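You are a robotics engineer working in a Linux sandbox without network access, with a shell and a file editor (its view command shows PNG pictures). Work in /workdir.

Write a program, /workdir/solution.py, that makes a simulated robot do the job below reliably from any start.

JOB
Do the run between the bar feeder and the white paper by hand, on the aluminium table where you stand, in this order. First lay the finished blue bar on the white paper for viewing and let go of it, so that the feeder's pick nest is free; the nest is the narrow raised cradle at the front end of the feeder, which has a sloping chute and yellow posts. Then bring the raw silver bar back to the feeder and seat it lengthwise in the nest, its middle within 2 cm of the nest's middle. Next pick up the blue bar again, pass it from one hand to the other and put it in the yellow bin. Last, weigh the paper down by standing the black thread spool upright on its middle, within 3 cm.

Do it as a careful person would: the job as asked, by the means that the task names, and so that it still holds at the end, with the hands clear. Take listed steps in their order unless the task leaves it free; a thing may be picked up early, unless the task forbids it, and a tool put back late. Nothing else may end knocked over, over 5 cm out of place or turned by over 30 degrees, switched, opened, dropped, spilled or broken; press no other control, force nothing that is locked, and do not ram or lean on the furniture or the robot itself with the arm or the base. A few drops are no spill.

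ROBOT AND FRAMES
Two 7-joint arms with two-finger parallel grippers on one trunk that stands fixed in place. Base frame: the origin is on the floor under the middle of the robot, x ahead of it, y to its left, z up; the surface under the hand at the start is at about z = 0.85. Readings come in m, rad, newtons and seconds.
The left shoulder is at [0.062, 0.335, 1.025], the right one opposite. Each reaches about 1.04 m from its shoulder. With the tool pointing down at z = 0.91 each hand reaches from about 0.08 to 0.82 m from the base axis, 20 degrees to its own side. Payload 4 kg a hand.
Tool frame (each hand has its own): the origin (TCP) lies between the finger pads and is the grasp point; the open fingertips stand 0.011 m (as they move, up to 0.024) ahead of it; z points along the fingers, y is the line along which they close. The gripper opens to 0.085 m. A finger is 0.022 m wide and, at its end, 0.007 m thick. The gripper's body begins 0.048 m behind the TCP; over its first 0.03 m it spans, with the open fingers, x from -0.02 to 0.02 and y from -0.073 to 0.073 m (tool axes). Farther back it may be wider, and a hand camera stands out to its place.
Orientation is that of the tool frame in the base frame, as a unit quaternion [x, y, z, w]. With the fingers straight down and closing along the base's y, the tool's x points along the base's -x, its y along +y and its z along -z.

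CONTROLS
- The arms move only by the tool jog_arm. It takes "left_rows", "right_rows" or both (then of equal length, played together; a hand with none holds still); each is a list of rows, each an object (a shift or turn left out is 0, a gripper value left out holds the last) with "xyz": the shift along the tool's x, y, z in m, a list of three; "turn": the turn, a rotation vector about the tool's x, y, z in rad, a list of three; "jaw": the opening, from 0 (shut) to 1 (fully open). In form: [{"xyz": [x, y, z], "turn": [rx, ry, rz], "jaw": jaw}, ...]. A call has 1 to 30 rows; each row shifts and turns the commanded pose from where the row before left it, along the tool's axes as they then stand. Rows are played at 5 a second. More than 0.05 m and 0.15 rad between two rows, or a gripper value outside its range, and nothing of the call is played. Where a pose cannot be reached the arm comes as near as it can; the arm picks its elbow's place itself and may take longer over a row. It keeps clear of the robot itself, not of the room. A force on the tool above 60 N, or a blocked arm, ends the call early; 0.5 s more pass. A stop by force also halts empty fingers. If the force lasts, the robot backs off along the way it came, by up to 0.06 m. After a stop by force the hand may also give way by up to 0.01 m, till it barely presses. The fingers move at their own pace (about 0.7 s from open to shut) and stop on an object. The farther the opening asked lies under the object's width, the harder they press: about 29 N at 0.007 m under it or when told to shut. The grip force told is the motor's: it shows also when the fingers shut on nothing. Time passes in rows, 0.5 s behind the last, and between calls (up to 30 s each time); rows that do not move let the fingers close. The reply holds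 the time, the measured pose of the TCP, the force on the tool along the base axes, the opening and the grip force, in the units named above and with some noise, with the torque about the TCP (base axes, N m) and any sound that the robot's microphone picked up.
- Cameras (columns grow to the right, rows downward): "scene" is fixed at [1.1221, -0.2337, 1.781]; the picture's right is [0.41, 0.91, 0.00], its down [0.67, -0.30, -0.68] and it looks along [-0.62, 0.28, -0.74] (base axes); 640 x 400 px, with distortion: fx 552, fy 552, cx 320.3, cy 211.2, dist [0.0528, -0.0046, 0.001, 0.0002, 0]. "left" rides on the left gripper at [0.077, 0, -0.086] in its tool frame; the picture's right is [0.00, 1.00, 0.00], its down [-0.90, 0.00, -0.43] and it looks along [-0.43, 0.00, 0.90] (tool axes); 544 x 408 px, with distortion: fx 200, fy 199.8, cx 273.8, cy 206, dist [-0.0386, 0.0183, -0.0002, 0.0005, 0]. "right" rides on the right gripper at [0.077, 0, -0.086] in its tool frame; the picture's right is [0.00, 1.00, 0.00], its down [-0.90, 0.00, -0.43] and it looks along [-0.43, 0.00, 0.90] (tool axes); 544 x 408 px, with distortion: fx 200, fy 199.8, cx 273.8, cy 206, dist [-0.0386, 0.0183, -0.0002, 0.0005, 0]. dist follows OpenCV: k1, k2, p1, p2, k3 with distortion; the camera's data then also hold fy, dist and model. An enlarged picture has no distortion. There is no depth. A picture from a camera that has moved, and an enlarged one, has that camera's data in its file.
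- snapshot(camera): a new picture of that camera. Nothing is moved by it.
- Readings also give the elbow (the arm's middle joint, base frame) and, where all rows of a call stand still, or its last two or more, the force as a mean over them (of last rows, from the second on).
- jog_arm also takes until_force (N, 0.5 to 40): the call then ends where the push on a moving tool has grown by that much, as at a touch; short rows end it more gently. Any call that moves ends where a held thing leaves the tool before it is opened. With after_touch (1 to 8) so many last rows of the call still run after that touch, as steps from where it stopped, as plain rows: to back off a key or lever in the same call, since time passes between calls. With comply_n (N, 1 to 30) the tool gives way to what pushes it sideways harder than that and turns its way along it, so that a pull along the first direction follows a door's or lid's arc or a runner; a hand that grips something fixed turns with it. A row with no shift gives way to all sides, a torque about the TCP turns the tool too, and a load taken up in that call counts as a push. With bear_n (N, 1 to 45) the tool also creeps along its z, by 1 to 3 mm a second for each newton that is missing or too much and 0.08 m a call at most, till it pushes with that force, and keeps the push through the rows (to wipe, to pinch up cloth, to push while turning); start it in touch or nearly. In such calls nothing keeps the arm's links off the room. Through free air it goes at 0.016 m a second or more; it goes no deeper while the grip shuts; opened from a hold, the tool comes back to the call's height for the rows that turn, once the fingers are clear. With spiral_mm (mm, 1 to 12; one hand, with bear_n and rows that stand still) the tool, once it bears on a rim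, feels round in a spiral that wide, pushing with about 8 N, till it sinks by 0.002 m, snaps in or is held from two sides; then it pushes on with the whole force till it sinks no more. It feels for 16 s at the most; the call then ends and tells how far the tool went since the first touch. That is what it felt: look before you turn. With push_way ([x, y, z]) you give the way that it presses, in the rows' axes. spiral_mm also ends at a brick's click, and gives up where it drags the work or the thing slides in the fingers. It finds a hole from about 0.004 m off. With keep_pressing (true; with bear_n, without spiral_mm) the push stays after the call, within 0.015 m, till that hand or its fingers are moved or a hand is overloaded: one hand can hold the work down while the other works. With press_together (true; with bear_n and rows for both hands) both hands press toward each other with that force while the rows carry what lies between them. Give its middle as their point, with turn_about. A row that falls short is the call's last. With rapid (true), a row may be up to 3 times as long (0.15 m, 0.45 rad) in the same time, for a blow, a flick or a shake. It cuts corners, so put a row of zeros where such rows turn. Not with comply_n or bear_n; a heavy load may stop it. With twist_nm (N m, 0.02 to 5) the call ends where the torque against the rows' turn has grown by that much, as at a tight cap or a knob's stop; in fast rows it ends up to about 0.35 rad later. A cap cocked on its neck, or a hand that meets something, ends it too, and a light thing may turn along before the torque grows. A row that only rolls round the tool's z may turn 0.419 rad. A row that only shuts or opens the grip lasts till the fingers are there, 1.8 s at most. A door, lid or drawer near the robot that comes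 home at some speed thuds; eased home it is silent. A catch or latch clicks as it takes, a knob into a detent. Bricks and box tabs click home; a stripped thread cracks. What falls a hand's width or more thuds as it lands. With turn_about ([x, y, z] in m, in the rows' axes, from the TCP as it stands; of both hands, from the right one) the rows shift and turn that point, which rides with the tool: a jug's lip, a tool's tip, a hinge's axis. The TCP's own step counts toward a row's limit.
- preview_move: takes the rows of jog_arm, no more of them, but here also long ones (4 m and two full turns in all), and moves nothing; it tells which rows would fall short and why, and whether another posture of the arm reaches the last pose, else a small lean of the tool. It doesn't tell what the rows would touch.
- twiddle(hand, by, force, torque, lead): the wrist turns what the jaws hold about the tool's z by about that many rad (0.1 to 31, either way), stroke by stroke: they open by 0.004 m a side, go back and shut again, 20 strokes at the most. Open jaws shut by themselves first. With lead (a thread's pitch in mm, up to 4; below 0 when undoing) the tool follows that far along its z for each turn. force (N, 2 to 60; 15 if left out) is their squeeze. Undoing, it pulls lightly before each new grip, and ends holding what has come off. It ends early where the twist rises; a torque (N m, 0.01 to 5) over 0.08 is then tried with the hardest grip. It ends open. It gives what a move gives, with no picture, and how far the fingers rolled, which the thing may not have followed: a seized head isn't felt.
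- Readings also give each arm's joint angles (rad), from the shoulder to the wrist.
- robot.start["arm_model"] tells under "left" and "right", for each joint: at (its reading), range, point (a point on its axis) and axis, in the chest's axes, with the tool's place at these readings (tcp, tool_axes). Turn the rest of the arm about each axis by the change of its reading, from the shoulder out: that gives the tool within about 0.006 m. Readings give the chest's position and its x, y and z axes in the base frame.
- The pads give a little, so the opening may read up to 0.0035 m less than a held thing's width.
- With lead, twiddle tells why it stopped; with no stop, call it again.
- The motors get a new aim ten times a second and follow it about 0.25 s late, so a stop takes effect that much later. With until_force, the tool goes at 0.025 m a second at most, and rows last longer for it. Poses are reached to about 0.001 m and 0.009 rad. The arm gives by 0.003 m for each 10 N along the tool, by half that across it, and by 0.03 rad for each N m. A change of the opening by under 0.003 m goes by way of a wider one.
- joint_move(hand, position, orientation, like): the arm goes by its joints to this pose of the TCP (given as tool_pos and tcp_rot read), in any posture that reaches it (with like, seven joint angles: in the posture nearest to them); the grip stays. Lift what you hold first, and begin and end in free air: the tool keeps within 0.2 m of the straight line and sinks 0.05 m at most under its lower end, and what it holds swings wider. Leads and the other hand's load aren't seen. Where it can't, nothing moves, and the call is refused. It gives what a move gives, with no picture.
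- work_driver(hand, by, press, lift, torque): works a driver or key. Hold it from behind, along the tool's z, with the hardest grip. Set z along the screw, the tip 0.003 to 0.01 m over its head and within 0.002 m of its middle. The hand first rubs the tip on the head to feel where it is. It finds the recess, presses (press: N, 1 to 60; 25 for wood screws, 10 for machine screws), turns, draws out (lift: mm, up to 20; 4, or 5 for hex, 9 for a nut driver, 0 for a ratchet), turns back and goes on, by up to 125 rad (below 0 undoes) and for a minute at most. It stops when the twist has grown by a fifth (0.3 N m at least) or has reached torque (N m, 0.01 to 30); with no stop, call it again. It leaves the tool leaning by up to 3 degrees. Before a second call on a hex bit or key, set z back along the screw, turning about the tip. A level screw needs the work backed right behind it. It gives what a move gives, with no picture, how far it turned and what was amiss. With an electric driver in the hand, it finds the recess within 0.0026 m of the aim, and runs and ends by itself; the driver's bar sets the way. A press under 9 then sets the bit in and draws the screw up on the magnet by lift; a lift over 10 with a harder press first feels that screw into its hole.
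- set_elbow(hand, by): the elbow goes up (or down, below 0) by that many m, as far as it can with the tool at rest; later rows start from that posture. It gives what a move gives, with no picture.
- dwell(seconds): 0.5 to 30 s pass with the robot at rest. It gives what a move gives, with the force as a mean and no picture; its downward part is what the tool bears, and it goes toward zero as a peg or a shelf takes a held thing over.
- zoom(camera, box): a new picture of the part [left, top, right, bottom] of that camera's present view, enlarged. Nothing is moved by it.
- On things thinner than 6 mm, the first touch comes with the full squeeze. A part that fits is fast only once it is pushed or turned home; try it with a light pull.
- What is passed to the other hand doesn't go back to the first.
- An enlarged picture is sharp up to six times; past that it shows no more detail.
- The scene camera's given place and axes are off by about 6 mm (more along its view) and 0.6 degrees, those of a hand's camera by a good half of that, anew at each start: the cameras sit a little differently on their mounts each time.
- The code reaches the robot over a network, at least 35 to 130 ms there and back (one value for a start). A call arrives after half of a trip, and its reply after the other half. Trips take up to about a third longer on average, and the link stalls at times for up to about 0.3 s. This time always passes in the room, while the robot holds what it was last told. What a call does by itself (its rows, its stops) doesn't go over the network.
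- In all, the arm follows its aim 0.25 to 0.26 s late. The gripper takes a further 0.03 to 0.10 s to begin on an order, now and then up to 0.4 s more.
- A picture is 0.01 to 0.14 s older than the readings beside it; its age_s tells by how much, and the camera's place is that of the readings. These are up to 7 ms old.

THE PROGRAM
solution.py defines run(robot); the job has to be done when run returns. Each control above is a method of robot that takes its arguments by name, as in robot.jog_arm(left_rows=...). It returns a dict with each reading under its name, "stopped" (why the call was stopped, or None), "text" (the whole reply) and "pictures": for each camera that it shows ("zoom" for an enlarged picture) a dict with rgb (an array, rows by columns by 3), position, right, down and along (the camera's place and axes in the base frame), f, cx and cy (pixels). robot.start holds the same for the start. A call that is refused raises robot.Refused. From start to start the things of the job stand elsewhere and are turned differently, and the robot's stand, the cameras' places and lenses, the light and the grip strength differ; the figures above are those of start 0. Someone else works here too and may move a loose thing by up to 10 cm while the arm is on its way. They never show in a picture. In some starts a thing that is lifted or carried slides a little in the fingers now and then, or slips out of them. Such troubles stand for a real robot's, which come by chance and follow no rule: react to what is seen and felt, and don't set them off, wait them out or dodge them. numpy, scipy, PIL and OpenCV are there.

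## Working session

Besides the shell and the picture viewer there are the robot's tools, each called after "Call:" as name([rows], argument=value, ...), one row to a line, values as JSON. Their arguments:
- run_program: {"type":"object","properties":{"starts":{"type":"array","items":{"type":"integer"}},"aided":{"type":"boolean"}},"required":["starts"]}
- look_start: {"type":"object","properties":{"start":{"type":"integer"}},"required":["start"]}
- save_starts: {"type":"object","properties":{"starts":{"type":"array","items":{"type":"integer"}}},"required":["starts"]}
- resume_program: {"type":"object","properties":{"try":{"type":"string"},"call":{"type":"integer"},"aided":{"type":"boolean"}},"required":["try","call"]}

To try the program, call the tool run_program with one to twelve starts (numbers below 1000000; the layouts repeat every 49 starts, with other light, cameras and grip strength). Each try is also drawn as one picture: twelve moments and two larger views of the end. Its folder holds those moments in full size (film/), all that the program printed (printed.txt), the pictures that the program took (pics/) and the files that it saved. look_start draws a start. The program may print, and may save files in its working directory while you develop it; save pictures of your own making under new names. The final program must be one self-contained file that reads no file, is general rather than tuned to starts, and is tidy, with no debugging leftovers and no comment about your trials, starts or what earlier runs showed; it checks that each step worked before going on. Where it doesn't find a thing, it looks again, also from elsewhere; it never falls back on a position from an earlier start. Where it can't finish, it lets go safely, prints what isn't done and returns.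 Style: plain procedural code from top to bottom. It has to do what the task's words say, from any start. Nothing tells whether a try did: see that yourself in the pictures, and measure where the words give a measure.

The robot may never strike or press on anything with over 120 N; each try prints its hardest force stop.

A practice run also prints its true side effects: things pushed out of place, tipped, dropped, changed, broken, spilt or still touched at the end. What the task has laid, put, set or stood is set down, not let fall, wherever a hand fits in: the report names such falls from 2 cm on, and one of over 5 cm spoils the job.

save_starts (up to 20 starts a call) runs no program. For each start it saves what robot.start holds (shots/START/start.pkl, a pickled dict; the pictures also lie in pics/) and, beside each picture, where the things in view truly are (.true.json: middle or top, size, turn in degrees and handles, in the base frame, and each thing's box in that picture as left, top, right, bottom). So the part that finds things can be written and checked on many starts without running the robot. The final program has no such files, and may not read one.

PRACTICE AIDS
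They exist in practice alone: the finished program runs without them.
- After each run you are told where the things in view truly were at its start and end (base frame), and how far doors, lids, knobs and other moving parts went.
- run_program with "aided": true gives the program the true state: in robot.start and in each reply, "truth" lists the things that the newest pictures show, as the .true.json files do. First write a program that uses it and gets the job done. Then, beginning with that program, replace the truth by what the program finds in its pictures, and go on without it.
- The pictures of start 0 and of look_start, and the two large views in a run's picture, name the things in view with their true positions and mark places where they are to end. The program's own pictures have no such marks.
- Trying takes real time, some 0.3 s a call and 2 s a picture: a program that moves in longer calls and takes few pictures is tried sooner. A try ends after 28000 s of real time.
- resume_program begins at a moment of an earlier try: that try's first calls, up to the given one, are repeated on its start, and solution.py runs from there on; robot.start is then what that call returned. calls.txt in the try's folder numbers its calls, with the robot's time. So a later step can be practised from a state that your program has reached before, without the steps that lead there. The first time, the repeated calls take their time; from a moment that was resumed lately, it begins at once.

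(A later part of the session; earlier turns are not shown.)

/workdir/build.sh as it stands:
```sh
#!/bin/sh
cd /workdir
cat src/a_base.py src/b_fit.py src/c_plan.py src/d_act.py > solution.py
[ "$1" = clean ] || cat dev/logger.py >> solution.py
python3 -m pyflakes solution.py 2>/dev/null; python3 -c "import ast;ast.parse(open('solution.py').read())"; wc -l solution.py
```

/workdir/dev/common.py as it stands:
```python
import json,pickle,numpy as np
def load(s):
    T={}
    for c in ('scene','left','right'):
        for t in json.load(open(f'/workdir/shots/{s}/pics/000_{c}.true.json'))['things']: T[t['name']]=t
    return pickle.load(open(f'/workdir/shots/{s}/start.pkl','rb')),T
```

```bash
cd /workdir && cat src/c_plan.py
```

```text
# ---------------------------------------------------------------- planning

def tightness(gap):
    """The cost of coming this near to something."""
    cost = 3 * np.maximum(1 - gap / (10 * MM), 0) ** 2 + np.maximum(3.5 - gap / MM, 0) ** 2
    return np.where(gap < 0.5 * MM, np.inf, cost)


def hand_cost(poses, opening, solids):
    """The same for the hand at these poses; its fingertips may come close to the table."""
    balls = hand_balls(opening)
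    return tightness(np.minimum(clearance(poses, balls, solids), 5 * clearance(poses, balls, [TABLE_SOLID]) - 7 * MM))


def cheapest(costs, further, batch=600):
    """Yields (total, index) for the possible options, best first; the further cost is worked out only as needed."""
    order, waiting = np.argsort(costs)[:min(np.isfinite(costs).sum(), 120000)], []
    for first in range(0, len(order), batch):
        some = order[first:first + batch]
        while waiting and waiting[0][0] <= costs[some[0]]:
            yield heapq.heappop(waiting)
        for option in zip(costs[some] + further(some), some):
            if np.isfinite(option[0]):
                heapq.heappush(waiting, option)
    yield from sorted(waiting)


def grips_of(name):
    """Ways to hold the thing from above, as tool poses in its frame, and their costs."""
    if name in SPOOL_RADIUS:
        pitch, height, back = grid(np.radians(np.arange(-60, 61, 7.5)), np.arange(0, 25, 6) * MM, [0, 5 * MM, 10 * MM])
        along, costs = 0 * pitch, (back / 0.012) ** 2 + ((height - 0.01) / 0.025) ** 2
    else:
        pitch, along, lift = grid(np.radians(np.arange(-60, 31, 7.5)), np.arange(-40, 41, 8) * MM,
                                  np.arange(0, 9, 2) * MM)
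        height = lift + (10 * np.cos(pitch) + 11 * np.abs(np.sin(pitch)) - 8) * MM
        back, costs = np.full(len(pitch), PINCH[2]), (along / 0.04) ** 2 + (lift / 0.006) ** 2
    grips = make_pose(np.column_stack([along, 0 * along, height]), about("y", pitch) @ DOWN)
    return grips @ make_pose(np.outer(-back, UP)), costs + 0.5 * pitch ** 2 + np.maximum(pitch, 0)


def faces_of(name, pose, slanted=False):
    """The poses in which the thing looks the same, and their costs; or poses a little off these, for tight spots."""
    if name in SPOOL_RADIUS:
        return pose @ make_pose(rotation=about("z", np.radians(np.arange(0, 360, 15)))), np.zeros(24)
    rolls = [side * roll for side in (-1, 1) for roll in (6, 11, 15, 18, 21)] if slanted else [0]
    quarter, roll, aside, flip = grid(range(4), np.radians(rolls), (0, 4, 8, 11) if slanted else [0], (0, np.pi))
    off = make_pose(np.outer(-np.sign(roll) * aside * MM, [0, 1, 0]), about("x", roll) @ about("z", flip))
    return pose @ make_pose(rotation=about("x", quarter * np.pi / 2)) @ off, 4 * np.abs(roll) + aside / 30


def goals_for(world, hand, name, place):
    """Poses in which the thing may be left at this place, and their costs."""
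    things, solids = world["things"], obstacles(world, name)
    height = resting_height(name)
    if place == "nest":
        along, flip = grid(np.array([3, 7, 11]) * MM, (0, np.pi))
        return seat_of(things["feeder"]) @ flat_pose(along, 1.6 * MM, 0.0, flip), (along / 0.012) ** 2
    if place == "clear spot":
        x, y, drop, yaw = grid(np.arange(0.35, 0.8, 0.04), np.arange(-0.5, 0.5, 0.04), (0, 5 * MM, 12 * MM),
                               np.radians(np.arange(0, 360, 30)))
        goals = flat_pose(x, y, TABLE + height + drop, bearing_of(hand, flat_pose(x, y, 0.0, 0 * x)) + yaw)
        points = goals[:, :3, 3].astype(np.float32)
        room = np.min([distance_to(solid, points) for solid in solids + [(things["paper"], PAPER, 0.0)]], 0)
        costs = 3 * np.linalg.norm(points - tool_pose(world, hand)[:3, 3], axis=1) + np.abs(np.sin(yaw))
        costs += 20 * np.maximum(0.16 - room, 0) + 600 * drop
        usable = (room > 0.07) & over_table(world, points, 0.08)
        return goals[usable], costs[usable]
    if place == "bin":
        spread, height = (np.arange(-60, 61, 15) * MM, np.arange(-36, 37, 6) * MM), height + BIN_FLOOR
    else:
        spread = ([0], [0]) if name in SPOOL_RADIUS else ([-0.03, 0, 0.03], [-0.05, 0, 0.05])
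    x, y, yaw = grid(*spread, np.radians(np.arange(0, 360, 10)))
    goals = things[place] @ flat_pose(x, y, height, yaw)
    costs = (x ** 2 + y ** 2) / 0.01 + tightness(clearance(goals, body_balls(name), solids) - 2 * MM)
    return goals[np.isfinite(costs)], costs[np.isfinite(costs)]


def placings(world, hand, name, place, grips, grip_costs):
    """Yields (cost, the grip's index, goal) wherever the hand can let go with one of these grips, best first."""
    goals, goal_costs = goals_for(world, hand, name, place)
    usable, solids = np.flatnonzero(np.isfinite(grip_costs)), obstacles(world, name)
    if len(usable) and len(goals):
        costs = np.ravel([grip_costs[index] + goal_costs + strain(hand, goals @ grips[index]) for index in usable])
        for cost, index in cheapest(costs, lambda some: hand_cost(
                goals[some % len(goals)] @ grips[usable[some // len(goals)]], RELEASE[name], solids)):
            yield cost, usable[index // len(goals)], goals[index % len(goals)]


def ways_out(world, hand, name, thing, grip, opening, depth=0.0):
    """The best straight shifts from this grip into the open, for the empty hand and with the load; or None."""
    solids, pose, shifts = obstacles(world, name), thing @ grip, []
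    ways = unit(np.vstack([thing[:3, 2], UP, -pose[:3, 2], ring(1.0, 2.5, 8), ring(1.0, 1.0, 12), ring(1.0, 0.4, 12)]))
    for loaded, length in ((False, max(HOVER[name], depth)), (True, max(LIFT, depth))):
        steps = make_pose(ways[:, None] * np.linspace(0, length, 14)[:, None]).reshape(-1, 4, 4)
        if loaded:
            body = clearance(steps @ thing, body_balls(name), solids + [TABLE_SOLID])
            cost = hand_cost(steps @ pose, WIDTH[name], solids) + tightness(body - min(body[0], 0) + 3 * MM)
        else:
            cost = hand_cost(steps @ pose, opening, solids + solids_of(name, thing))
        cost = (cost + strain(hand, steps @ pose) / 4).reshape(len(ways), -1).mean(1)
        cost += 0.3 * np.sign(np.arange(len(ways))) + 0.5 * (1 - ways[:, 2])
        if not np.isfinite(cost.min()):
            return None
        shifts.append(length * ways[np.argmin(cost)])
    return shifts


def workable_placing(world, hand, name, place, grips, grip_costs, accept=lambda index: True):
    """The best placing whose grip is accepted and that has ways in and out, as (cost, index, goal, shifts); or None."""
    chances, depth = {}, BIN_DEPTH + 0.015 if place == "bin" else 0.0
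    for cost, index, goal in placings(world, hand, name, place, grips, grip_costs):
        if index not in chances:
            chances[index] = 12 if accept(index) else 0
        if chances[index]:
            chances[index] -= 1
            shifts = ways_out(world, hand, name, goal, grips[index], RELEASE[name], depth)
            if shifts:
                return cost, index, goal, shifts
        if len(chances) > 60:
            break
    return None


def plan_pick(world, hand, name, place, slanted=False):
    """A pick from which the place can be reached, as (cost, tool pose, grip, opening, ways out); or None."""
    grips, grip_costs = grips_of(name)
    if place == "other hand":
        grip_costs = grip_costs + ((apply(grips, PINCH[None])[:, 0, 0] + 0.036) / 0.008) ** 2
    faces, face_costs = faces_of(name, world["things"][name], slanted)
    poses = faces[:, None] @ grips
    reach = face_costs[:, None] + grip_costs + strain(hand, poses)
    reach[np.isfinite(reach)] += hand_cost(poses[np.isfinite(reach)], WIDTH[name], obstacles(world, name)) / 2
    costs, usable = np.full((len(OPENINGS[name]),) + reach.shape, np.inf), np.isfinite(reach)
    for index, opening in enumerate(OPENINGS[name]):
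        costs[index][usable] = reach[usable] + hand_cost(poses[usable], opening, obstacles(world))
    picks = {}

    def accept(index):
        opening, face = np.unravel_index(np.argmin(costs[..., index]), costs.shape[:2])
        opening, thing = OPENINGS[name][opening], world["things"][name]
        shifts = ways_out(world, hand, name, thing, np.linalg.inv(thing) @ poses[face, index], opening)
        picks[index] = poses[face, index], grips[index], opening, shifts
        return shifts is not None

    place = "paper" if place == "other hand" else place
    placing = workable_placing(world, hand, name, place, grips, costs.min((0, 1)), accept)
    return placing and (placing[0], *picks[placing[1]])


def plan_handover(world, giver, taker, place):
    """The giver's pose and the bar's face and grip for the taker, such that the place can then be reached; or None."""
    name, held = world["held"][giver]
    grips, grip_costs = grips_of(name)
    faces, _ = faces_of(name, np.eye(4))
    takes = (np.linalg.inv(held) @ faces[:, None] @ grips).reshape(-1, 4, 4)
    solids = part_solids(np.eye(4), HAND_PARTS.values()) + solids_of(name, np.linalg.inv(held))
    gaps = [clearance(takes @ make_pose(-back * UP), hand_balls(OPENINGS[name][-1]), solids) for back in (0, 0.03, 0.06)]
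    costs = np.tile(grip_costs, len(faces)) + tightness(np.min(gaps, 0) - 2 * MM)

    side = np.sign(SHOULDER[giver][1])
    lean, heading, twist = np.radians(grid((15, 30, 45), (0, 30, 60, 90, 120), np.arange(-135, 136, 15)))
    stands = leaning_pose([0.55, 0.0, TABLE + 0.15], lean, -side * heading) @ make_pose(rotation=about("z", twist))
    ease, turned = strain(giver, stands) + 0.3 * lean ** 2, np.zeros(len(takes), int)
    for index in np.flatnonzero(np.isfinite(costs)):
        poses = stands @ takes[index]
        apart = side * (wrist_of(stands) - wrist_of(poses))[:, 1]
        meeting = ease + strain(taker, poses) + 1 + poses[:, 2, 2] + (np.maximum(0.35 - apart, 0) / 0.1) ** 2
        costs[index], turned[index] = costs[index] + meeting.min(), np.argmin(meeting)
    costs = costs.reshape(len(faces), len(grips))
    placing = workable_placing(world, taker, name, place, grips, costs.min(0))
    if not placing:
        return None

    face, room = np.argmin(costs[:, placing[1]]), obstacles(world) + [TABLE_SOLID]
    index = face * len(grips) + placing[1]
    x, y, z = grid(np.arange(0.45, 0.66, 0.05), np.arange(-0.1, 0.16, 0.05), np.arange(0.09, 0.25, 0.03))
    poses = make_pose(np.column_stack([x, side * y, TABLE + z]), stands[turned[index], :3, :3])
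    totals = 4 * z + np.hypot(x - 0.55, y) + tightness(clearance(poses, load_balls(world, giver), room) / 4)
    for back in (0, 0.07):
        meets = poses @ takes[index] @ make_pose(-back * UP)
        totals += strain(taker, meets) + strain(giver, poses @ make_pose(-back * UP))
        totals += tightness(clearance(meets, hand_balls(FULL_OPENING), room) / 4)
    return (poses[np.argmin(totals)], faces[face], grips[placing[1]]) if np.isfinite(totals.min()) else None


def surroundings(world, hand):
    """All that this hand must keep clear of: the table, what stands on it, the other hand and its load."""
    other = OTHER[hand]
    solids = [TABLE_SOLID] + obstacles(world) + part_solids(tool_pose(world, other), HAND_PARTS.values())
    if other in world["held"]:
        solids += solids_of(world["held"][other][0], held_pose(world, other))
    return solids


def arm_cost(world, hand, path):
    """The cost of the arm's links coming near the room, its joints near their ends, and its upper arm twisting."""
    angles, gaps = arm_along(world, hand, path)
    low, high = np.transpose(world["robot"].start["arm_model"][hand]["range"])
    cramp = np.clip(1 - np.minimum(angles - low, high - angles) / 0.1, 0, 3)
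    return 0.1 * np.sum(np.minimum(1 - gaps / 0.04, 1) ** 2) + 0.03 * np.sum(cramp ** 2) + angles[-1, 2] ** 4


def plan_route(world, hand, goal):
    """The corners of a short way to the pose that keeps clear of the surroundings."""
    start, balls, solids = tool_pose(world, hand), load_balls(world, hand), surroundings(world, hand)
    routes = [[goal]]
    for level, back in itertools.product(TABLE + np.array([0.08, 0.12, 0.17, 0.23, 0.3]), (0.0, 0.8)):
        first, last = (shifted(pose, max(level - pose[2, 3], 0) * (UP - back * pose[:3, 2] * [1, 1, 0]))
                       for pose in (start, goal))
        middle = leaning_pose([0.58, 0.6 * SHOULDER[hand][1], level], 0.3)
        routes += [[first, goal], [last, goal], [first, last, goal], [first, middle, last, goal]]
        routes += [[first, goal @ make_pose(-0.08 * UP), goal], [start @ make_pose(-0.08 * UP), last, goal]]
    least = min(3 * MM, clearance(start[None], balls, solids)[0] - MM)
    paths = [path_through(hand, [start] + route, 0.015, 0.06) for route in routes]
    costs = np.array([0.01 * len(path) + 0.03 * np.minimum(strain(hand, path), 10).sum() for path in paths])
    if hand in world["held"]:
        costs += [4 * path[:, 2, 3].max() for path in paths]

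    def hazard(some):
        gap = clearance(paths[some[0]], balls, solids)
        if gap.min() < least:
            return np.inf
        return 0.1 * np.sum(np.maximum(1 - gap / 0.035, 0) ** 2) + arm_cost(world, hand, paths[some[0]])

    for _, best in cheapest(costs, hazard, batch=1):
        return routes[best]
    raise Trouble(f"there is no clear way for the {hand} hand")


def plan_look(world, hand, point, way, distance):
    """A safe pose from which the hand's camera sees the point clear of the fingers, about along this way."""
    sights = unit(unit(np.array(way, float)) + np.vstack([np.zeros(3), ring(0.22, 0.0, 6), ring(0.45, 0.0, 6)]))
    solids = surroundings(world, hand)
    blocked = np.array([hidden(point - distance * sight, point[None], solids, slack=0.04)[0] for sight in sights])
    sight, farther, lean, heading, twist = grid(range(len(sights)), (1.0, 1.2, 1.45), np.radians(np.arange(0, 61, 10)),
                                                np.radians(np.arange(-90, 91, 30)), np.radians([-50, -25, 0, 25, 50]))
    sight = sight.astype(int)
    poses = leaning_pose(np.zeros(3), lean, bearing_of(hand, make_pose(point)) + heading)
    poses = poses @ make_pose(rotation=about("z", twist))
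    cameras = poses @ world["mount"][hand]
    poses[:, :3, 3] = point - (distance * farther)[:, None] * sights[sight] - cameras[:, :3, 3]
    aim = cameras[:, :3, :3] @ unit(np.array([0, -0.5 if hand in world["held"] else -0.3, 1]))
    off_aim = np.linalg.norm(aim - sights[sight], axis=1)
    costs = np.where(off_aim < 0.35, 8 * off_aim ** 2, np.inf) + strain(hand, poses) + 2 * (farther - 1)
    costs += 12 * np.sum((sights[sight] - sights[0]) ** 2, 1) + 5 * blocked[sight]
    costs += 0.15 * np.linalg.norm(poses[:, :3, :3] - tool_pose(world, hand)[:3, :3], axis=(1, 2))
    balls = load_balls(world, hand)
    for _, best in cheapest(costs, lambda some: tightness(clearance(poses[some], balls, solids) / 2 - 10 * MM)):
        return poses[best]
    raise Trouble("no place to look from")
```

```bash
cd /workdir && cat src/d_act.py
```

```text
# ---------------------------------------------------------------- moving

def jog(world, hand, rows, **options):
    """Play the rows and check that nothing held has been lost. Returns whether the arm was stopped early."""
    try:
        world["reply"] = world["robot"].jog_arm(**{hand + "_rows": rows + [{"xyz": [0, 0, 0]}]}, **options)
    except world["robot"].Refused as refusal:
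        raise Trouble(f"a move was refused: {refusal}")
    for holder, (name, _) in list(world["held"].items()):
        if opening_of(world, holder) < WIDTH[name] - 8 * MM:
            x, y = held_pose(world, holder)[:2, 3]
            world["things"][name] = flat_pose(x, y, TABLE + resting_height(name), yaw_of(held_pose(world, holder)))
            world["measured"].discard(name)
            del world["held"][holder]
            raise Trouble(f"the {name} slipped out of the {holder} hand")
    return bool(world["reply"]["stopped"])


def follow(world, hand, poses, **options):
    """Jog through the poses. Returns whether the arm was stopped early."""
    for first in range(0, len(poses), 29):
        chain = [tool_pose(world, hand), *poses[first:first + 29]]
        steps = [np.linalg.inv(a) @ b for a, b in zip(chain, chain[1:])]
        rows = [{"xyz": limited(step[:3, 3], 0.049), "turn": limited(turn_vector(step[:3, :3]), 0.149)}
                for step in steps]
        if jog(world, hand, rows, **options):
            return True
    return False


def limited(vector, size):
    return (unit(vector) * min(np.linalg.norm(vector), size)).tolist()


def apart(first, second):
    """How far two poses differ; ten degrees count as about a centimetre."""
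    angle = np.linalg.norm(turn_vector(first[:3, :3].T @ second[:3, :3]))
    return np.linalg.norm(first[:3, 3] - second[:3, 3]) + 0.05 * angle


def set_opening(world, hand, opening):
    jog(world, hand, [{"jaw": float(np.clip(opening / FULL_OPENING, 0, 1))}])


def raise_elbow(world, hand):
    try:
        world["reply"] = world["robot"].set_elbow(hand=hand, by=0.15)
    except world["robot"].Refused as refusal:
        raise Trouble(f"the elbow can't be raised: {refusal}")


def travel(world, hand, goal, tolerance=0.012):
    """Move through free air, round whatever is in the way; raise the elbow where it would swing into the room."""
    for leg in range(5):
        nearly = leg > 0 and apart(tool_pose(world, hand), goal) < 0.02
        path = path_through(hand, [tool_pose(world, hand)] + ([goal] if nearly else plan_route(world, hand, goal)))
        gaps = arm_along(world, hand, path)[1]
        cramped = np.flatnonzero(gaps[1:] < min(0.02, gaps[0] - 2 * MM))
        if follow(world, hand, path[:cramped[0]] if len(cramped) else path):
            reason = world["reply"]["stopped"]
            jog(world, hand, [])
            raise Trouble(f"the {hand} arm was stopped: {reason}")
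        if len(cramped):
            raise_elbow(world, hand)
        elif apart(tool_pose(world, hand), goal) < (tolerance if leg < 2 else max(tolerance, 4 * MM)):
            return
    raise Trouble(f"the {hand} arm can't get there")


def creep(world, hand, goal, step, force):
    """Move straight to the pose, but stop at a touch. Returns whether there was one."""
    path = path_between(hand, tool_pose(world, hand), goal, step, 0.03)
    return follow(world, hand, path, until_force=force)


def withdraw(world, hand, goal):
    if creep(world, hand, goal, 5 * MM, 20):
        raise Trouble(f"the {hand} hand met something on its way out")


def park(world, hand):
    travel(world, hand, leaning_pose([0.42, 0.95 * SHOULDER[hand][1], TABLE + 0.33], np.radians(15)), 0.03)


# ---------------------------------------------------------------- looking

# For each thing: the ways to look at it, from how far, and how much round it to enlarge.
LOOKS = {
    "feeder": ([(0, 0, -1), (0, 0.55, -1)], 0.26, 0.12),
    "blue bar": ([(0, -0.1, -1), (0.6, 0, -1), (0, 0.5, -1)], 0.27, 0.085),
    "raw bar": ([(0, 0.4, -1), (0.3, 0, -1)], 0.24, 0.085),
    "black spool": ([(0, 0, -1)], 0.29, 0.08),
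    "paper": ([(0, 0, -1)], 0.36, 0.19),
    "bin": ([(0, 0, -1)], 0.4, 0.19),
}
LOOK_AT = {"feeder": (0.04, 0.01, 0.0), "bin": (0.0, 0.0, 0.07)}
# Lookouts high over the table as (x, y, lean in degrees): two for the first look round, two more for a search.
LOOKOUTS = {"left": [(0.48, 0.2, 25), (0.66, 0.26, 40), (0.4, 0.36, 10), (0.72, 0.02, 40)],
            "right": [(0.48, -0.3, 25), (0.68, -0.25, 35), (0.38, -0.12, 10), (0.7, -0.42, 35)]}


def go_to_lookout(world, hand, index):
    x, y, lean = LOOKOUTS[hand][index]
    travel(world, hand, leaning_pose([x, y, TABLE + 0.35], np.radians(lean)), 0.03)


def look_round(world, hand, lookouts):
    views = []
    for index in lookouts:
        go_to_lookout(world, hand, index)
        views.append(wide_view(world, hand))
    return views


def places_to_look(world, hand, name):
    """Where the thing was last, then where pictures from here and from ever more lookouts put it."""
    if name in world["things"]:
        yield world["things"][name]
    views = [wide_view(world, "scene"), wide_view(world, hand)]
    yield from guesses(world, name, views)[:2]
    for lookouts in ((0, 1), (2, 3)):
        views += look_round(world, hand, lookouts)
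        yield from guesses(world, name, views)
    if OTHER[hand] not in world["held"]:
        park(world, hand)
        views += look_round(world, OTHER[hand], range(4))
        park(world, OTHER[hand])
        yield from guesses(world, name, views)


def locate(world, hand, name):
    """Measure the thing from close by, searching for it if it isn't where it was."""
    ways, distance, radius = LOOKS[name]
    world["measured"].discard(name)
    for guess in places_to_look(world, hand, name):
        point, views = apply(guess, np.array([LOOK_AT.get(name, (0.0, 0.0, 0.0))]))[0], []
        for way in ways:
            travel(world, hand, plan_look(world, hand, point, way, distance))
            views.append(close_view(world, hand, point, radius))
        pose = measure(world, name, views, guess)
        if pose is not None:
            world["things"][name] = pose
            world["measured"].add(name)
            return
    raise Trouble(f"the {name} can't be found")


def glance(world, hand, name):
    """Measure the thing again from where the hand is. Returns how far it has moved; infinity if it is gone."""
    known = world["things"][name]
    view = wide_view(world, hand) if name == "bin" else close_view(world, hand, known[:3, 3], 0.075)
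    pose = measure(world, name, [view], known)
    if pose is None:
        world["measured"].discard(name)
        return np.inf
    world["things"][name] = pose
    world["measured"].add(name)
    return apart(pose, known)


def check_grip(world, hand):
    """See how a held bar lies in the fingers now. Returns how far it has slid."""
    name, known, tool = world["held"][hand][0], held_pose(world, hand), tool_pose(world, hand)
    if name in SPOOL_RADIUS:
        return 0.0
    pose = measure_in_hand(world, hand, close_view(world, hand, (tool @ [0.035, 0, 0.015, 1])[:3], 0.07))
    world["held"][hand] = name, np.linalg.inv(pose) @ tool
    return apart(pose, known)


def survey(world):
    """Calibrate the hand cameras on the fingers and find everything that stands on the table."""
    views = [wide_view(world, "scene")]
    for hand in ("right", "left"):
        set_opening(world, hand, FULL_OPENING)
        seen, pads = [], []
        for index in (0, 1):
            seen += look_round(world, hand, [index])
            pads.append(close_view(world, hand, tool_pose(world, hand)[:3, 3], 0.06))
        fix = mount_error(pads, world["mount"][hand])
        world["mount"][hand] = world["mount"][hand] @ fix
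        views += [dict(view, pose=view["pose"] @ fix) for view in seen]
    for name in ("feeder", "bin", "black spool", "white spool", "blue bar", "paper", "raw bar"):
        found = guesses(world, name, views)
        if not found and len(views) < 7:
            views += look_round(world, "left", (2, 3))
            found = guesses(world, name, views)
        if found:
            world["things"][name] = found[0]
        elif name == "feeder":
            raise Trouble("the feeder can't be found")
    locate(world, "right", "bin")
    park(world, "right")
    locate(world, "left", "feeder")
    locate(world, "left", "raw bar")


# ---------------------------------------------------------------- picking, placing and passing

def choose_pick(world, hand, name, place):
    """A square grip if there is a good one; otherwise also one to move the thing somewhere clear, or a slanted one."""
    options = []
    for target, slanted, extra in ((place, False, 0), (place, True, 0.7), ("clear spot", False, 2), ("clear spot", True, 3)):
        needed = not options or min(option[0] for option in options) > 1.5 * extra + 0.5
        if needed and (not slanted or (name not in SPOOL_RADIUS and target in ("paper", "clear spot"))):
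            plan = plan_pick(world, hand, name, target, slanted)
            if plan:
                options.append((plan[0] + extra, target, plan[1:]))
    if not options:
        world["measured"].discard(name)
        raise Trouble(f"there is no safe grip on the {name}")
    return min(options, key=lambda option: option[0])[1:]


def pick(world, hand, name, place):
    """Take the thing up with a grip that suits the place. Returns where it can go with that grip."""
    if name not in world["measured"]:
        locate(world, hand, name)
    target, (pose, grip, opening, (way_in, way_out)) = choose_pick(world, hand, name, place)
    planned = world["things"][name]
    set_opening(world, hand, opening)
    travel(world, hand, shifted(pose, way_in), 2 * MM)
    if glance(world, hand, name) > 6 * MM:
        raise Trouble(f"the {name} has been moved")
    pose = world["things"][name] @ np.linalg.inv(planned) @ pose
    travel(world, hand, shifted(pose, way_in), MM)
    if creep(world, hand, pose, 4 * MM, 4) and apart(tool_pose(world, hand), pose) > 4 * MM:
        world["measured"].discard(name)
        withdraw(world, hand, shifted(pose, way_in))
        raise Trouble(f"the fingers met something on their way to the {name}")
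    set_opening(world, hand, 0.0)
    world["measured"].discard(name)
    widest = WIDTH[name] if name in SPOOL_RADIUS else 2 * np.abs(pose[:3, 1] @ planned[:3, 1:3]) @ BAR[1:]
    if WIDTH[name] - 5 * MM < opening_of(world, hand) < widest + 3 * MM:
        world["held"][hand] = name, grip
        del world["things"][name]
        if not creep(world, hand, shifted(pose, way_out), 5 * MM, 12):
            check_grip(world, hand)
            return target
        world["things"][name] = held_pose(world, hand)
        del world["held"][hand]
    set_opening(world, hand, opening)
    withdraw(world, hand, shifted(pose, way_in))
    raise Trouble(f"the fingers didn't get the {name} free")


def let_go(world, hand, way_out):
    name = world["held"][hand][0]
    world["things"][name] = held_pose(world, hand)
    del world["held"][hand]
    set_opening(world, hand, min(FULL_OPENING, max(RELEASE[name], opening_of(world, hand) + 0.012)))
    withdraw(world, hand, shifted(tool_pose(world, hand), way_out))


def put(world, hand, place):
    """Set the held thing down by touch and let go. Returns False, still holding it, if its grip doesn't allow that."""
    name = world["held"][hand][0]
    for _ in range(5):
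        if place in ("paper", "bin") and place not in world["measured"]:
            locate(world, hand, place)
        placing = workable_placing(world, hand, name, place, world["held"][hand][1][None], np.zeros(1))
        if not placing:
            return False
        goal, (way_out, way_in) = placing[2:]
        travel(world, hand, shifted(goal, way_in) @ world["held"][hand][1], 2 * MM)
        if check_grip(world, hand) > 4 * MM or (place == "bin" and glance(world, hand, "bin") > 8 * MM):
            continue
        pose = goal @ world["held"][hand][1]
        travel(world, hand, shifted(pose, way_in), 0.7 * MM)
        touched = (creep(world, hand, shifted(pose, 5 * MM * unit(way_in)), 3 * MM, 3)
                   or creep(world, hand, shifted(pose, -18 * MM * unit(way_in)), MM, 2.5))
        short = (tool_pose(world, hand) - pose)[:3, 3] @ unit(way_in)
        print("put", name, place, touched, round(short * 1000, 1), world["reply"][hand + "_force"])
        if touched and short < (0.007 if place == "nest" else 0.018):
            let_go(world, hand, way_out)
            world["things"][name] = shifted(goal, (world["things"][name] - goal)[:3, 3] * (place != "nest") * [1, 1, 0])
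            return True
        withdraw(world, hand, shifted(pose, way_in))
        world["measured"].discard(place)
    raise Trouble(f"the {name} doesn't come to rest at the {place}")


def bring(world, hand, name, place):
    """Get the thing to the place, by way of a clear spot on the table if it needs a better grip."""
    if place == "paper" and hand not in world["held"]:
        locate(world, hand, place)
    for _ in range(3):
        target = place if hand in world["held"] else pick(world, hand, name, place)
        if target == place and (place == "other hand" or put(world, hand, place)):
            return
        if not put(world, hand, "clear spot"):
            break
    raise Trouble(f"the {name} can't be brought to the {place}")


def pass_over(world, giver, taker):
    name = world["held"][giver][0]
    check_grip(world, giver)
    plan = plan_handover(world, giver, taker, "bin") or plan_handover(world, giver, taker, "clear spot")
    if not plan:
        put(world, giver, "clear spot")
        raise Trouble("this grip leaves no room for the other hand")
    stand, face, grip = plan
    travel(world, giver, stand)
    set_opening(world, taker, OPENINGS[name][-1])
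    back = make_pose(-0.07 * UP)
    travel(world, taker, held_pose(world, giver) @ face @ grip @ back)
    if check_grip(world, giver) > 5 * MM:
        raise Trouble(f"the {name} has slid in the fingers")
    pose = held_pose(world, giver) @ face @ grip
    travel(world, taker, pose @ back, MM)
    if not creep(world, taker, pose, 4 * MM, 4):
        set_opening(world, taker, 0.0)
    if abs(opening_of(world, taker) - WIDTH[name]) > 5 * MM:
        set_opening(world, taker, OPENINGS[name][-1])
        withdraw(world, taker, pose @ back)
        raise Trouble(f"the {taker} hand didn't get hold of the {name}")
    world["held"], world["passed"] = {taker: (name, grip)}, True
    set_opening(world, giver, OPENINGS[name][-1])
    withdraw(world, giver, tool_pose(world, giver) @ back)


# ---------------------------------------------------------------- the job

def where_on(world, hand, name, place):
    """The thing's pose in the frame of the place, as it is seen now."""
    if glance(world, hand, name) == np.inf:
        locate(world, hand, name)
    if place == "paper":
        locate(world, hand, place)
    return np.linalg.inv(world["things"][place]) @ world["things"][name]


def lay_blue_bar_on_paper(world):
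    bring(world, "left", "blue bar", "paper")
    bar = where_on(world, "left", "blue bar", "paper")
    if np.any(np.abs(apply(bar, corners(BAR))[:, :2]) > PAPER[:2]):
        raise Trouble("the blue bar isn't wholly on the paper")


def seat_raw_bar(world):
    bring(world, "left", "raw bar", "nest")
    bar = where_on(world, "left", "raw bar", "feeder")
    if abs(bar[0, 3]) > 0.017 or np.linalg.norm(bar[1:3, 3]) > 0.005 or abs(bar[0, 0]) < 0.99:
        raise Trouble("the raw bar isn't seated")


def pass_blue_bar_to_bin(world):
    if not world["passed"]:
        bring(world, "left", "blue bar", "other hand")
        pass_over(world, "left", "right")
    park(world, "left")
    bring(world, "right", "blue bar", "bin")
    bar = where_on(world, "right", "blue bar", "bin")
    if np.any(np.abs(bar[:3, 3]) > [0.11, 0.068, 0.08]):
        raise Trouble("the blue bar isn't in the bin")
    park(world, "right")


def stand_spool_on_paper(world):
    bring(world, "left", "black spool", "paper")
    spool = where_on(world, "left", "black spool", "paper")
    if np.linalg.norm(spool[:2, 3]) > 0.02 or spool[2, 2] < 0.99:
        raise Trouble("the spool doesn't stand on the paper's middle")


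STEPS = [("find the things on the table", survey),
         ("lay the blue bar on the paper", lay_blue_bar_on_paper),
         ("seat the raw bar in the nest", seat_raw_bar),
         ("pass the blue bar to the other hand and put it in the bin", pass_blue_bar_to_bin),
         ("stand the black spool on the paper", stand_spool_on_paper)]


def attempt(world, action, tries):
    """Do the action, again after any trouble. Returns whether it worked in the end."""
    for _ in range(tries):
        try:
            action(world)
            return True
        except Trouble as trouble:
            print(f"Trouble: {trouble}.")
    return False


def clear_hands(world):
    """Set down whatever is still held and take both hands away from the work."""
    for hand in SHOULDER:
        if hand in world["held"]:
            put(world, hand, "clear spot")
        park(world, hand)


def run(robot):
    world = new_world(robot)
    left_to_do = list(STEPS)
    while left_to_do and attempt(world, left_to_do[0][1], 10):
        print(f"Done: {left_to_do.pop(0)[0]}.")
    attempt(world, clear_hands, 3)
    for words, _ in left_to_do:
        print(f"Not done: {words}.")
```

```bash
cd /workdir && ./build.sh && cat dev/fake.py && cat dev/logger.py && ls runs
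```

```text
1590 solution.py
from data import *
import common,time,sys,pickle,traceback
from t_ik import swivel
S=module('a_base.py','b_fit.py','c_plan.py','d_act.py')
np.set_printoptions(suppress=True,linewidth=200,precision=2)
from scipy.spatial.transform import Rotation
BLUE=pickle.load(open('/workdir/dev/blue.pkl','rb'))
NAMES=('feeder','blue bar','raw bar','bin','paper','black spool','white spool')
def gtxt(g):
    p=np.degrees(np.arctan2(-g[0,2],-g[2,2]));c=g@np.array([0,0,.014,1]);return 'p%.0fa%.0f'%(p,c[0]*1e3)
class Fake:
    class Refused(Exception): pass
    def __init__(s,k):
        st,T=common.load(k);s.start=st;s.r={a:b for a,b in st.items() if a!='pictures'};s.r['stopped']=None
        s.T={n:P for n in NAMES for P in [true_pose(S,T,n)] if P is not None}
        if k in BLUE: s.T['blue bar']=BLUE[k]
        s.w={'robot':s,'reply':s.r};s.held={};s.notes=[];s.gap={};s.maxq3=0;s.lim=0;s.calls=0;s.sw=0
        for h in('left','right'): s.set(h,np.array(s.r[h+'_joint angles']))
    def set(s,h,q):
        P,A,t=S.arm_at(s.w,h,q);s.r[h+'_joint angles']=q;s.r[h+'_tool_pos']=t[:3,3];s.r[h+'_tcp_rot']=Rotation.from_matrix(t[:3,:3]).as_quat();s.r[h+'_elbow']=P[3]
        if h in s.held: n,g=s.held[h];s.T[n]=t@np.linalg.inv(g)
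    def tag(s): return '/'.join(f.name for f in traceback.extract_stack() if 'mod_cat' in f.filename and f.name not in('run','attempt','jog','follow','travel','bring'))
    def jog_arm(s,left_rows=None,right_rows=None,until_force=None,**k):
        h='left' if left_rows else 'right';rows=left_rows or right_rows;s.calls+=1;s.r['stopped']=None
        assert len(rows)<=30
        P=S.tool_pose(s.w,h);path=[];tag=s.tag()
        if 'put/creep' in tag and 'withdraw' not in tag and len(rows)<30: s.r['stopped']='force'
        for row in rows:
            if 'jaw' in row:
                op=row['jaw']*.085;s.held.pop(h,None)
                if op<.01:
                    n=min(S.WIDTH,key=lambda n:np.linalg.norm(s.T[n][:3,3]-P[:3,3]));op=S.WIDTH[n];s.held[h]=(n,np.linalg.inv(s.T[n])@P)
                s.r[h+'_opening']=op
            for f in (.5,1): path.append(P@S.make_pose(np.array(row.get('xyz',[0,0,0.]))*f,S.turn(np.array(row.get('turn',[0,0,0.]))*f)))
            P=path[-1]
        if s.r['stopped']:
            path=[p for p in path if np.linalg.norm(p[:3,3]-P[:3,3])>.0079];path+=path[-1:]*2
        s.w['things']={};q,_=S.arm_along(s.w,h,np.array(path+path[-1:]));pl=np.array([S.arm_at(s.w,h,x)[0] for x in q]);lo,hi=np.transpose(s.start['arm_model'][h]['range'])
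        g=S.clearance(S.make_pose(pl[:,3]),np.array([[0,0,0,.07]]),S.solids_of('feeder',s.T['feeder'])).min()
        if g<.02: s.notes.append('ELBOW%.0f %s'%(g*1e3,tag))
        over=np.maximum(lo-q,q-hi).max(0)
        if over.max()>0: s.notes.append('LIMIT j%d %.2f %s'%(np.argmax(over)+1,over.max(),tag))
        s.maxq3=max(s.maxq3,np.abs(q[:,2]).max());s.sw=max(s.sw,max(abs(swivel(p)) for p in pl));s.set(h,q[-1]);return dict(s.r)
    def set_elbow(s,hand,by):
        s.notes.append('set_elbow '+s.tag());q=np.array(s.r[hand+'_joint angles']);T=S.tool_pose(s.w,hand)
        for _ in range(300):
            P,A,t=S.arm_at(s.w,hand,q);J=np.hstack([np.cross(A,t[:3,3]-P),A]).T;n=np.linalg.svd(J)[2][-1]
            d=(S.arm_at(s.w,hand,q+.01*n)[0][3,2]-P[3,2])
            q=q+np.sign(d)*.01*n+np.linalg.pinv(J)@np.r_[(T-t)[:3,3],S.turn_vector(T[:3,:3]@t[:3,:3].T)]
        s.set(hand,q);return dict(s.r)
def near(w,n,v,g):
    T=w['robot'].T.get(n);return T if T is not None and np.linalg.norm((T-g)[:2,3])<.03 else None
S.wide_view=lambda w,c:{'pose':np.eye(4),'camera':c};S.close_view=lambda *a,**k:{}
S.mount_error=lambda *a:np.eye(4);S.measure=near;S.measure_in_hand=lambda w,h,v:S.held_pose(w,h)
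S.guesses=lambda w,n,v:[w['robot'].T[n]] if n in w['robot'].T else []
R=[None]
def wrap(name,say):
    f=getattr(S,name)
    def g(*a,**k):
        r=f(*a,**k);R[0].notes.append(say(r,*a));return r
    setattr(S,name,g)
wrap('choose_pick',lambda r,w,h,n,p:'%s>%s:%s'%(n[:4],r[0][:5],gtxt(r[1][1])))
wrap('plan_handover',lambda r,*a:'HO %s'%(r and '%s z%s'%(gtxt(r[2]),np.round(r[0][:3,2],1))))
S.print=lambda t,*a:None if t.startswith(('Done','put')) else R[0].notes.append(t.upper())
if __name__=='__main__':
  for k in eval(sys.argv[1]):
    t=time.time();r=R[0]=Fake(k)
    if len(r.T)<7 and any(n not in r.T for n in NAMES[:6]): print(k,'missing',[n for n in NAMES if n not in r.T]);continue
    S.run(r);notes=r.notes if len(sys.argv)>2 else [n for n in r.notes if '>' not in n and n[:2]!='HO']
    print(k,'%.0fs c%d q3 %.1f sw %.0f'%(time.time()-t,r.calls,r.maxq3,r.sw),' | '.join(notes)[:600],flush=True)


# ---- development logger
import pickle as _pickle, time as _time, copy as _copy, traceback as _tb
_real_run = run
_W = [None]; _TRUTH = {}; _EV = []; _P = [None]
_KEY = {'blue bar':'finished anodised bar','raw bar':'raw aluminium bar','black spool':'thread spool','white spool':'part-used thread spool','bin':'done bin','feeder':'bar feeder','paper':'sheet of paper'}
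_new_world = new_world
def new_world(robot):
    _W[0] = _new_world(robot); return _W[0]
def _state():
    w = _W[0]
    return w and _copy.deepcopy({k: v for k, v in w.items() if k not in ('robot', 'reply')})
class _Proxy:
    def __init__(s, robot):
        s._r = robot; s.start = robot.start; s.Refused = robot.Refused; s.log = []
        s._add('start', {}, robot.start)
    def _add(s, name, kw, rep):
        r = {k: v for k, v in rep.items() if k not in ('scene', 'left', 'right', 'zoom', 'pictures')}
        r['pictures'] = {c: dict(p, rgb=cv2.imencode('.png', p['rgb'])[1]) for c, p in rep.get('pictures', {}).items()}
        for t in rep.get('truth', []): _TRUTH[t['name']] = t
        r['state'] = _state()
        s.log.append((name, kw, r, '/'.join(f.name for f in _tb.extract_stack()[:-2] if f.name not in ('run','<module>','attempt','call','wrapped') and 'solution' in f.filename)))
    def __getattr__(s, name):
        def call(**kw):
            rep = getattr(s._r, name)(**kw)
            s._add(name, kw, rep)
            if name == 'set_elbow': _note('set_elbow ' + rep['text'][:0] + str(rep[kw['hand'] + '_elbow']))
            if rep.get('stopped'): _note('STOP ' + rep['stopped'].replace('stopped in ', '').replace(': the force on the tool changed by as much as was asked', ' touch').split(';')[0])
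            return rep
        return call
def _note(text): _EV.append('%d %s' % (len(_P[0].log) - 1, text))
def _err(name, pose):
    t = _TRUTH.get(_KEY[name])
    if pose is None: return 'None'
    if not t: return str(np.round(pose[:3, 3], 3))
    c = np.array(t.get('centre', t.get('top')), float) - {'feeder': np.array([.207, .095, .055]), 'bin': np.array([0, 0, .004])}.get(name, 0)
    return 'err ' + str(np.round((pose[:3, 3] - c) * 1000).astype(int))
def _wrap(fn, say):
    def wrapped(*a, **k):
        r = fn(*a, **k); _note(say(r, *a, **k)); return r
    return wrapped
_score = [0]
_fit_thing = fit_thing
def fit_thing(*a, **k):
    r = _fit_thing(*a, **k); _score[0] = r[1]; return r
def _g(g):
    c = g @ np.array([0, 0, .014, 1]); return 'p%.0f a%.1f h%.1f' % (np.degrees(np.arctan2(-g[0, 2], -g[2, 2])), c[0] * 1e3, c[2] * 1e3)
measure = _wrap(measure, lambda r, w, n, v, g: 'measure %s x%d %s sc %.2f' % (n, len(v), _err(n, r), _score[0]))
measure_in_hand = _wrap(measure_in_hand, lambda r, w, h, v: 'in hand %s %s sc %.2f moved %s %.0f deg' % (w['held'][h][0], _err(w['held'][h][0], r), _score[0], np.round((np.linalg.inv(held_pose(w, h)) @ r)[[0, 2], 3] * 1e3), np.degrees((np.linalg.inv(held_pose(w, h)) @ r)[0, 2])))
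choose_pick = _wrap(choose_pick, lambda r, w, h, n, p: 'pick %s for %s: %s op %.0f in %s out %s' % (n, r[0], _g(r[1][1]), r[1][2] * 1e3, np.round(unit(r[1][3][0]), 1), np.round(unit(r[1][3][1]), 1)))
plan_handover = _wrap(plan_handover, lambda r, *a: 'handover %s' % (r and _g(r[2])))
mount_error = _wrap(mount_error, lambda r, *a: 'mount %s' % np.round(r[:3, 3] * 1e3, 1))
_print = print
def print(*a):
    _note(' '.join(map(str, a)))
    if not str(a[0]).startswith(('Done', 'put')): _print(len(_P[0].log) - 1, *a)
def run(robot):
    p = _P[0] = _Proxy(robot); t = _time.time()
    try: _real_run(p)
    finally:
        _pickle.dump(p.log, open('log.pkl', 'wb')); open('events.txt', 'w').write('\n'.join(_EV) + '\n')
        _print('real %.0f s, calls %d, robot time %.0f' % (_time.time() - t, len(p.log), _W[0]['reply']['time']))
003_start0
004_start0
005_start0
006_start10
006_start12
006_start13
006_start15
006_start16
006_start17
006_start18
006_start19
006_start2
006_start24
006_start3
006_start4
007_start0
008_start0
008_start1
008_start10
008_start12
008_start13
008_start16
008_start17
008_start18
008_start19
008_start21
008_start26
008_start3
```

```bash
cd /workdir/dev && python3 - <<'E'
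import re
s=open('fake.py').read()
s=s.replace("if 'put/creep' in tag and 'withdraw' not in tag and len(rows)<30: s.r['stopped']='force'","if 'put/creep' in tag and 'withdraw' not in tag and until_force==2.5: s.r['stopped']='force'")
s=s.replace("path=[p for p in path if np.linalg.norm(p[:3,3]-P[:3,3])>.0079];path+=path[-1:]*2","path=[p for p in path if np.linalg.norm(p[:3,3]-P[:3,3])>.0179];path+=path[-1:]*2")
open('fake.py','w').write(s)
E
export OMP_NUM_THREADS=1; (timeout 500 python3 fake.py '[0,13,16]' v > /tmp/f1.txt 2>&1 &) ; timeout 500 python3 fake.py '[21,1,18]' v > /tmp/f2.txt 2>&1; sleep 15; cat /tmp/f1.txt /tmp/f2.txt
```

```text
0 55s c85 q3 1.0 sw 32 blue>paper:p-15a0 | raw >nest:p-15a-8 | blue>other:p-15a-32 | HO p-15a0 z[ 0.  -0.7 -0.7] | set_elbow pass_blue_bar_to_bin/pass_over/raise_elbow | blac>paper:p-15a4
13 57s c84 q3 1.1 sw 58 blue>paper:p-53a8 | raw >nest:p-15a-8 | blue>other:p-30a-32 | HO p-15a16 z[ 0.  -0.7 -0.7] | blac>paper:p-15a4
16 56s c84 q3 0.5 sw 24 blue>paper:p30a24 | raw >nest:p-15a-8 | blue>other:p-30a-32 | HO p-15a16 z[ 0.  -0.7 -0.7] | blac>paper:p-15a4
21 53s c84 q3 0.9 sw 38 blue>paper:p-22a0 | raw >nest:p-22a-8 | blue>other:p-15a-32 | HO p-15a0 z[ 0.  -0.7 -0.7] | set_elbow pass_blue_bar_to_bin/pass_over/raise_elbow | blac>paper:p-22a5
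1 63s c83 q3 1.0 sw 53 blue>paper:p-53a-8 | raw >nest:p-45a0 | blue>other:p-45a-32 | HO p-15a16 z[ 0.  -0.7 -0.7] | blac>paper:p-45a10
18 62s c85 q3 1.0 sw 39 blue>paper:p-22a0 | raw >nest:p-15a-8 | blue>other:p-15a-32 | HO p-15a0 z[ 0.  -0.7 -0.7] | blac>paper:p-15a4
```

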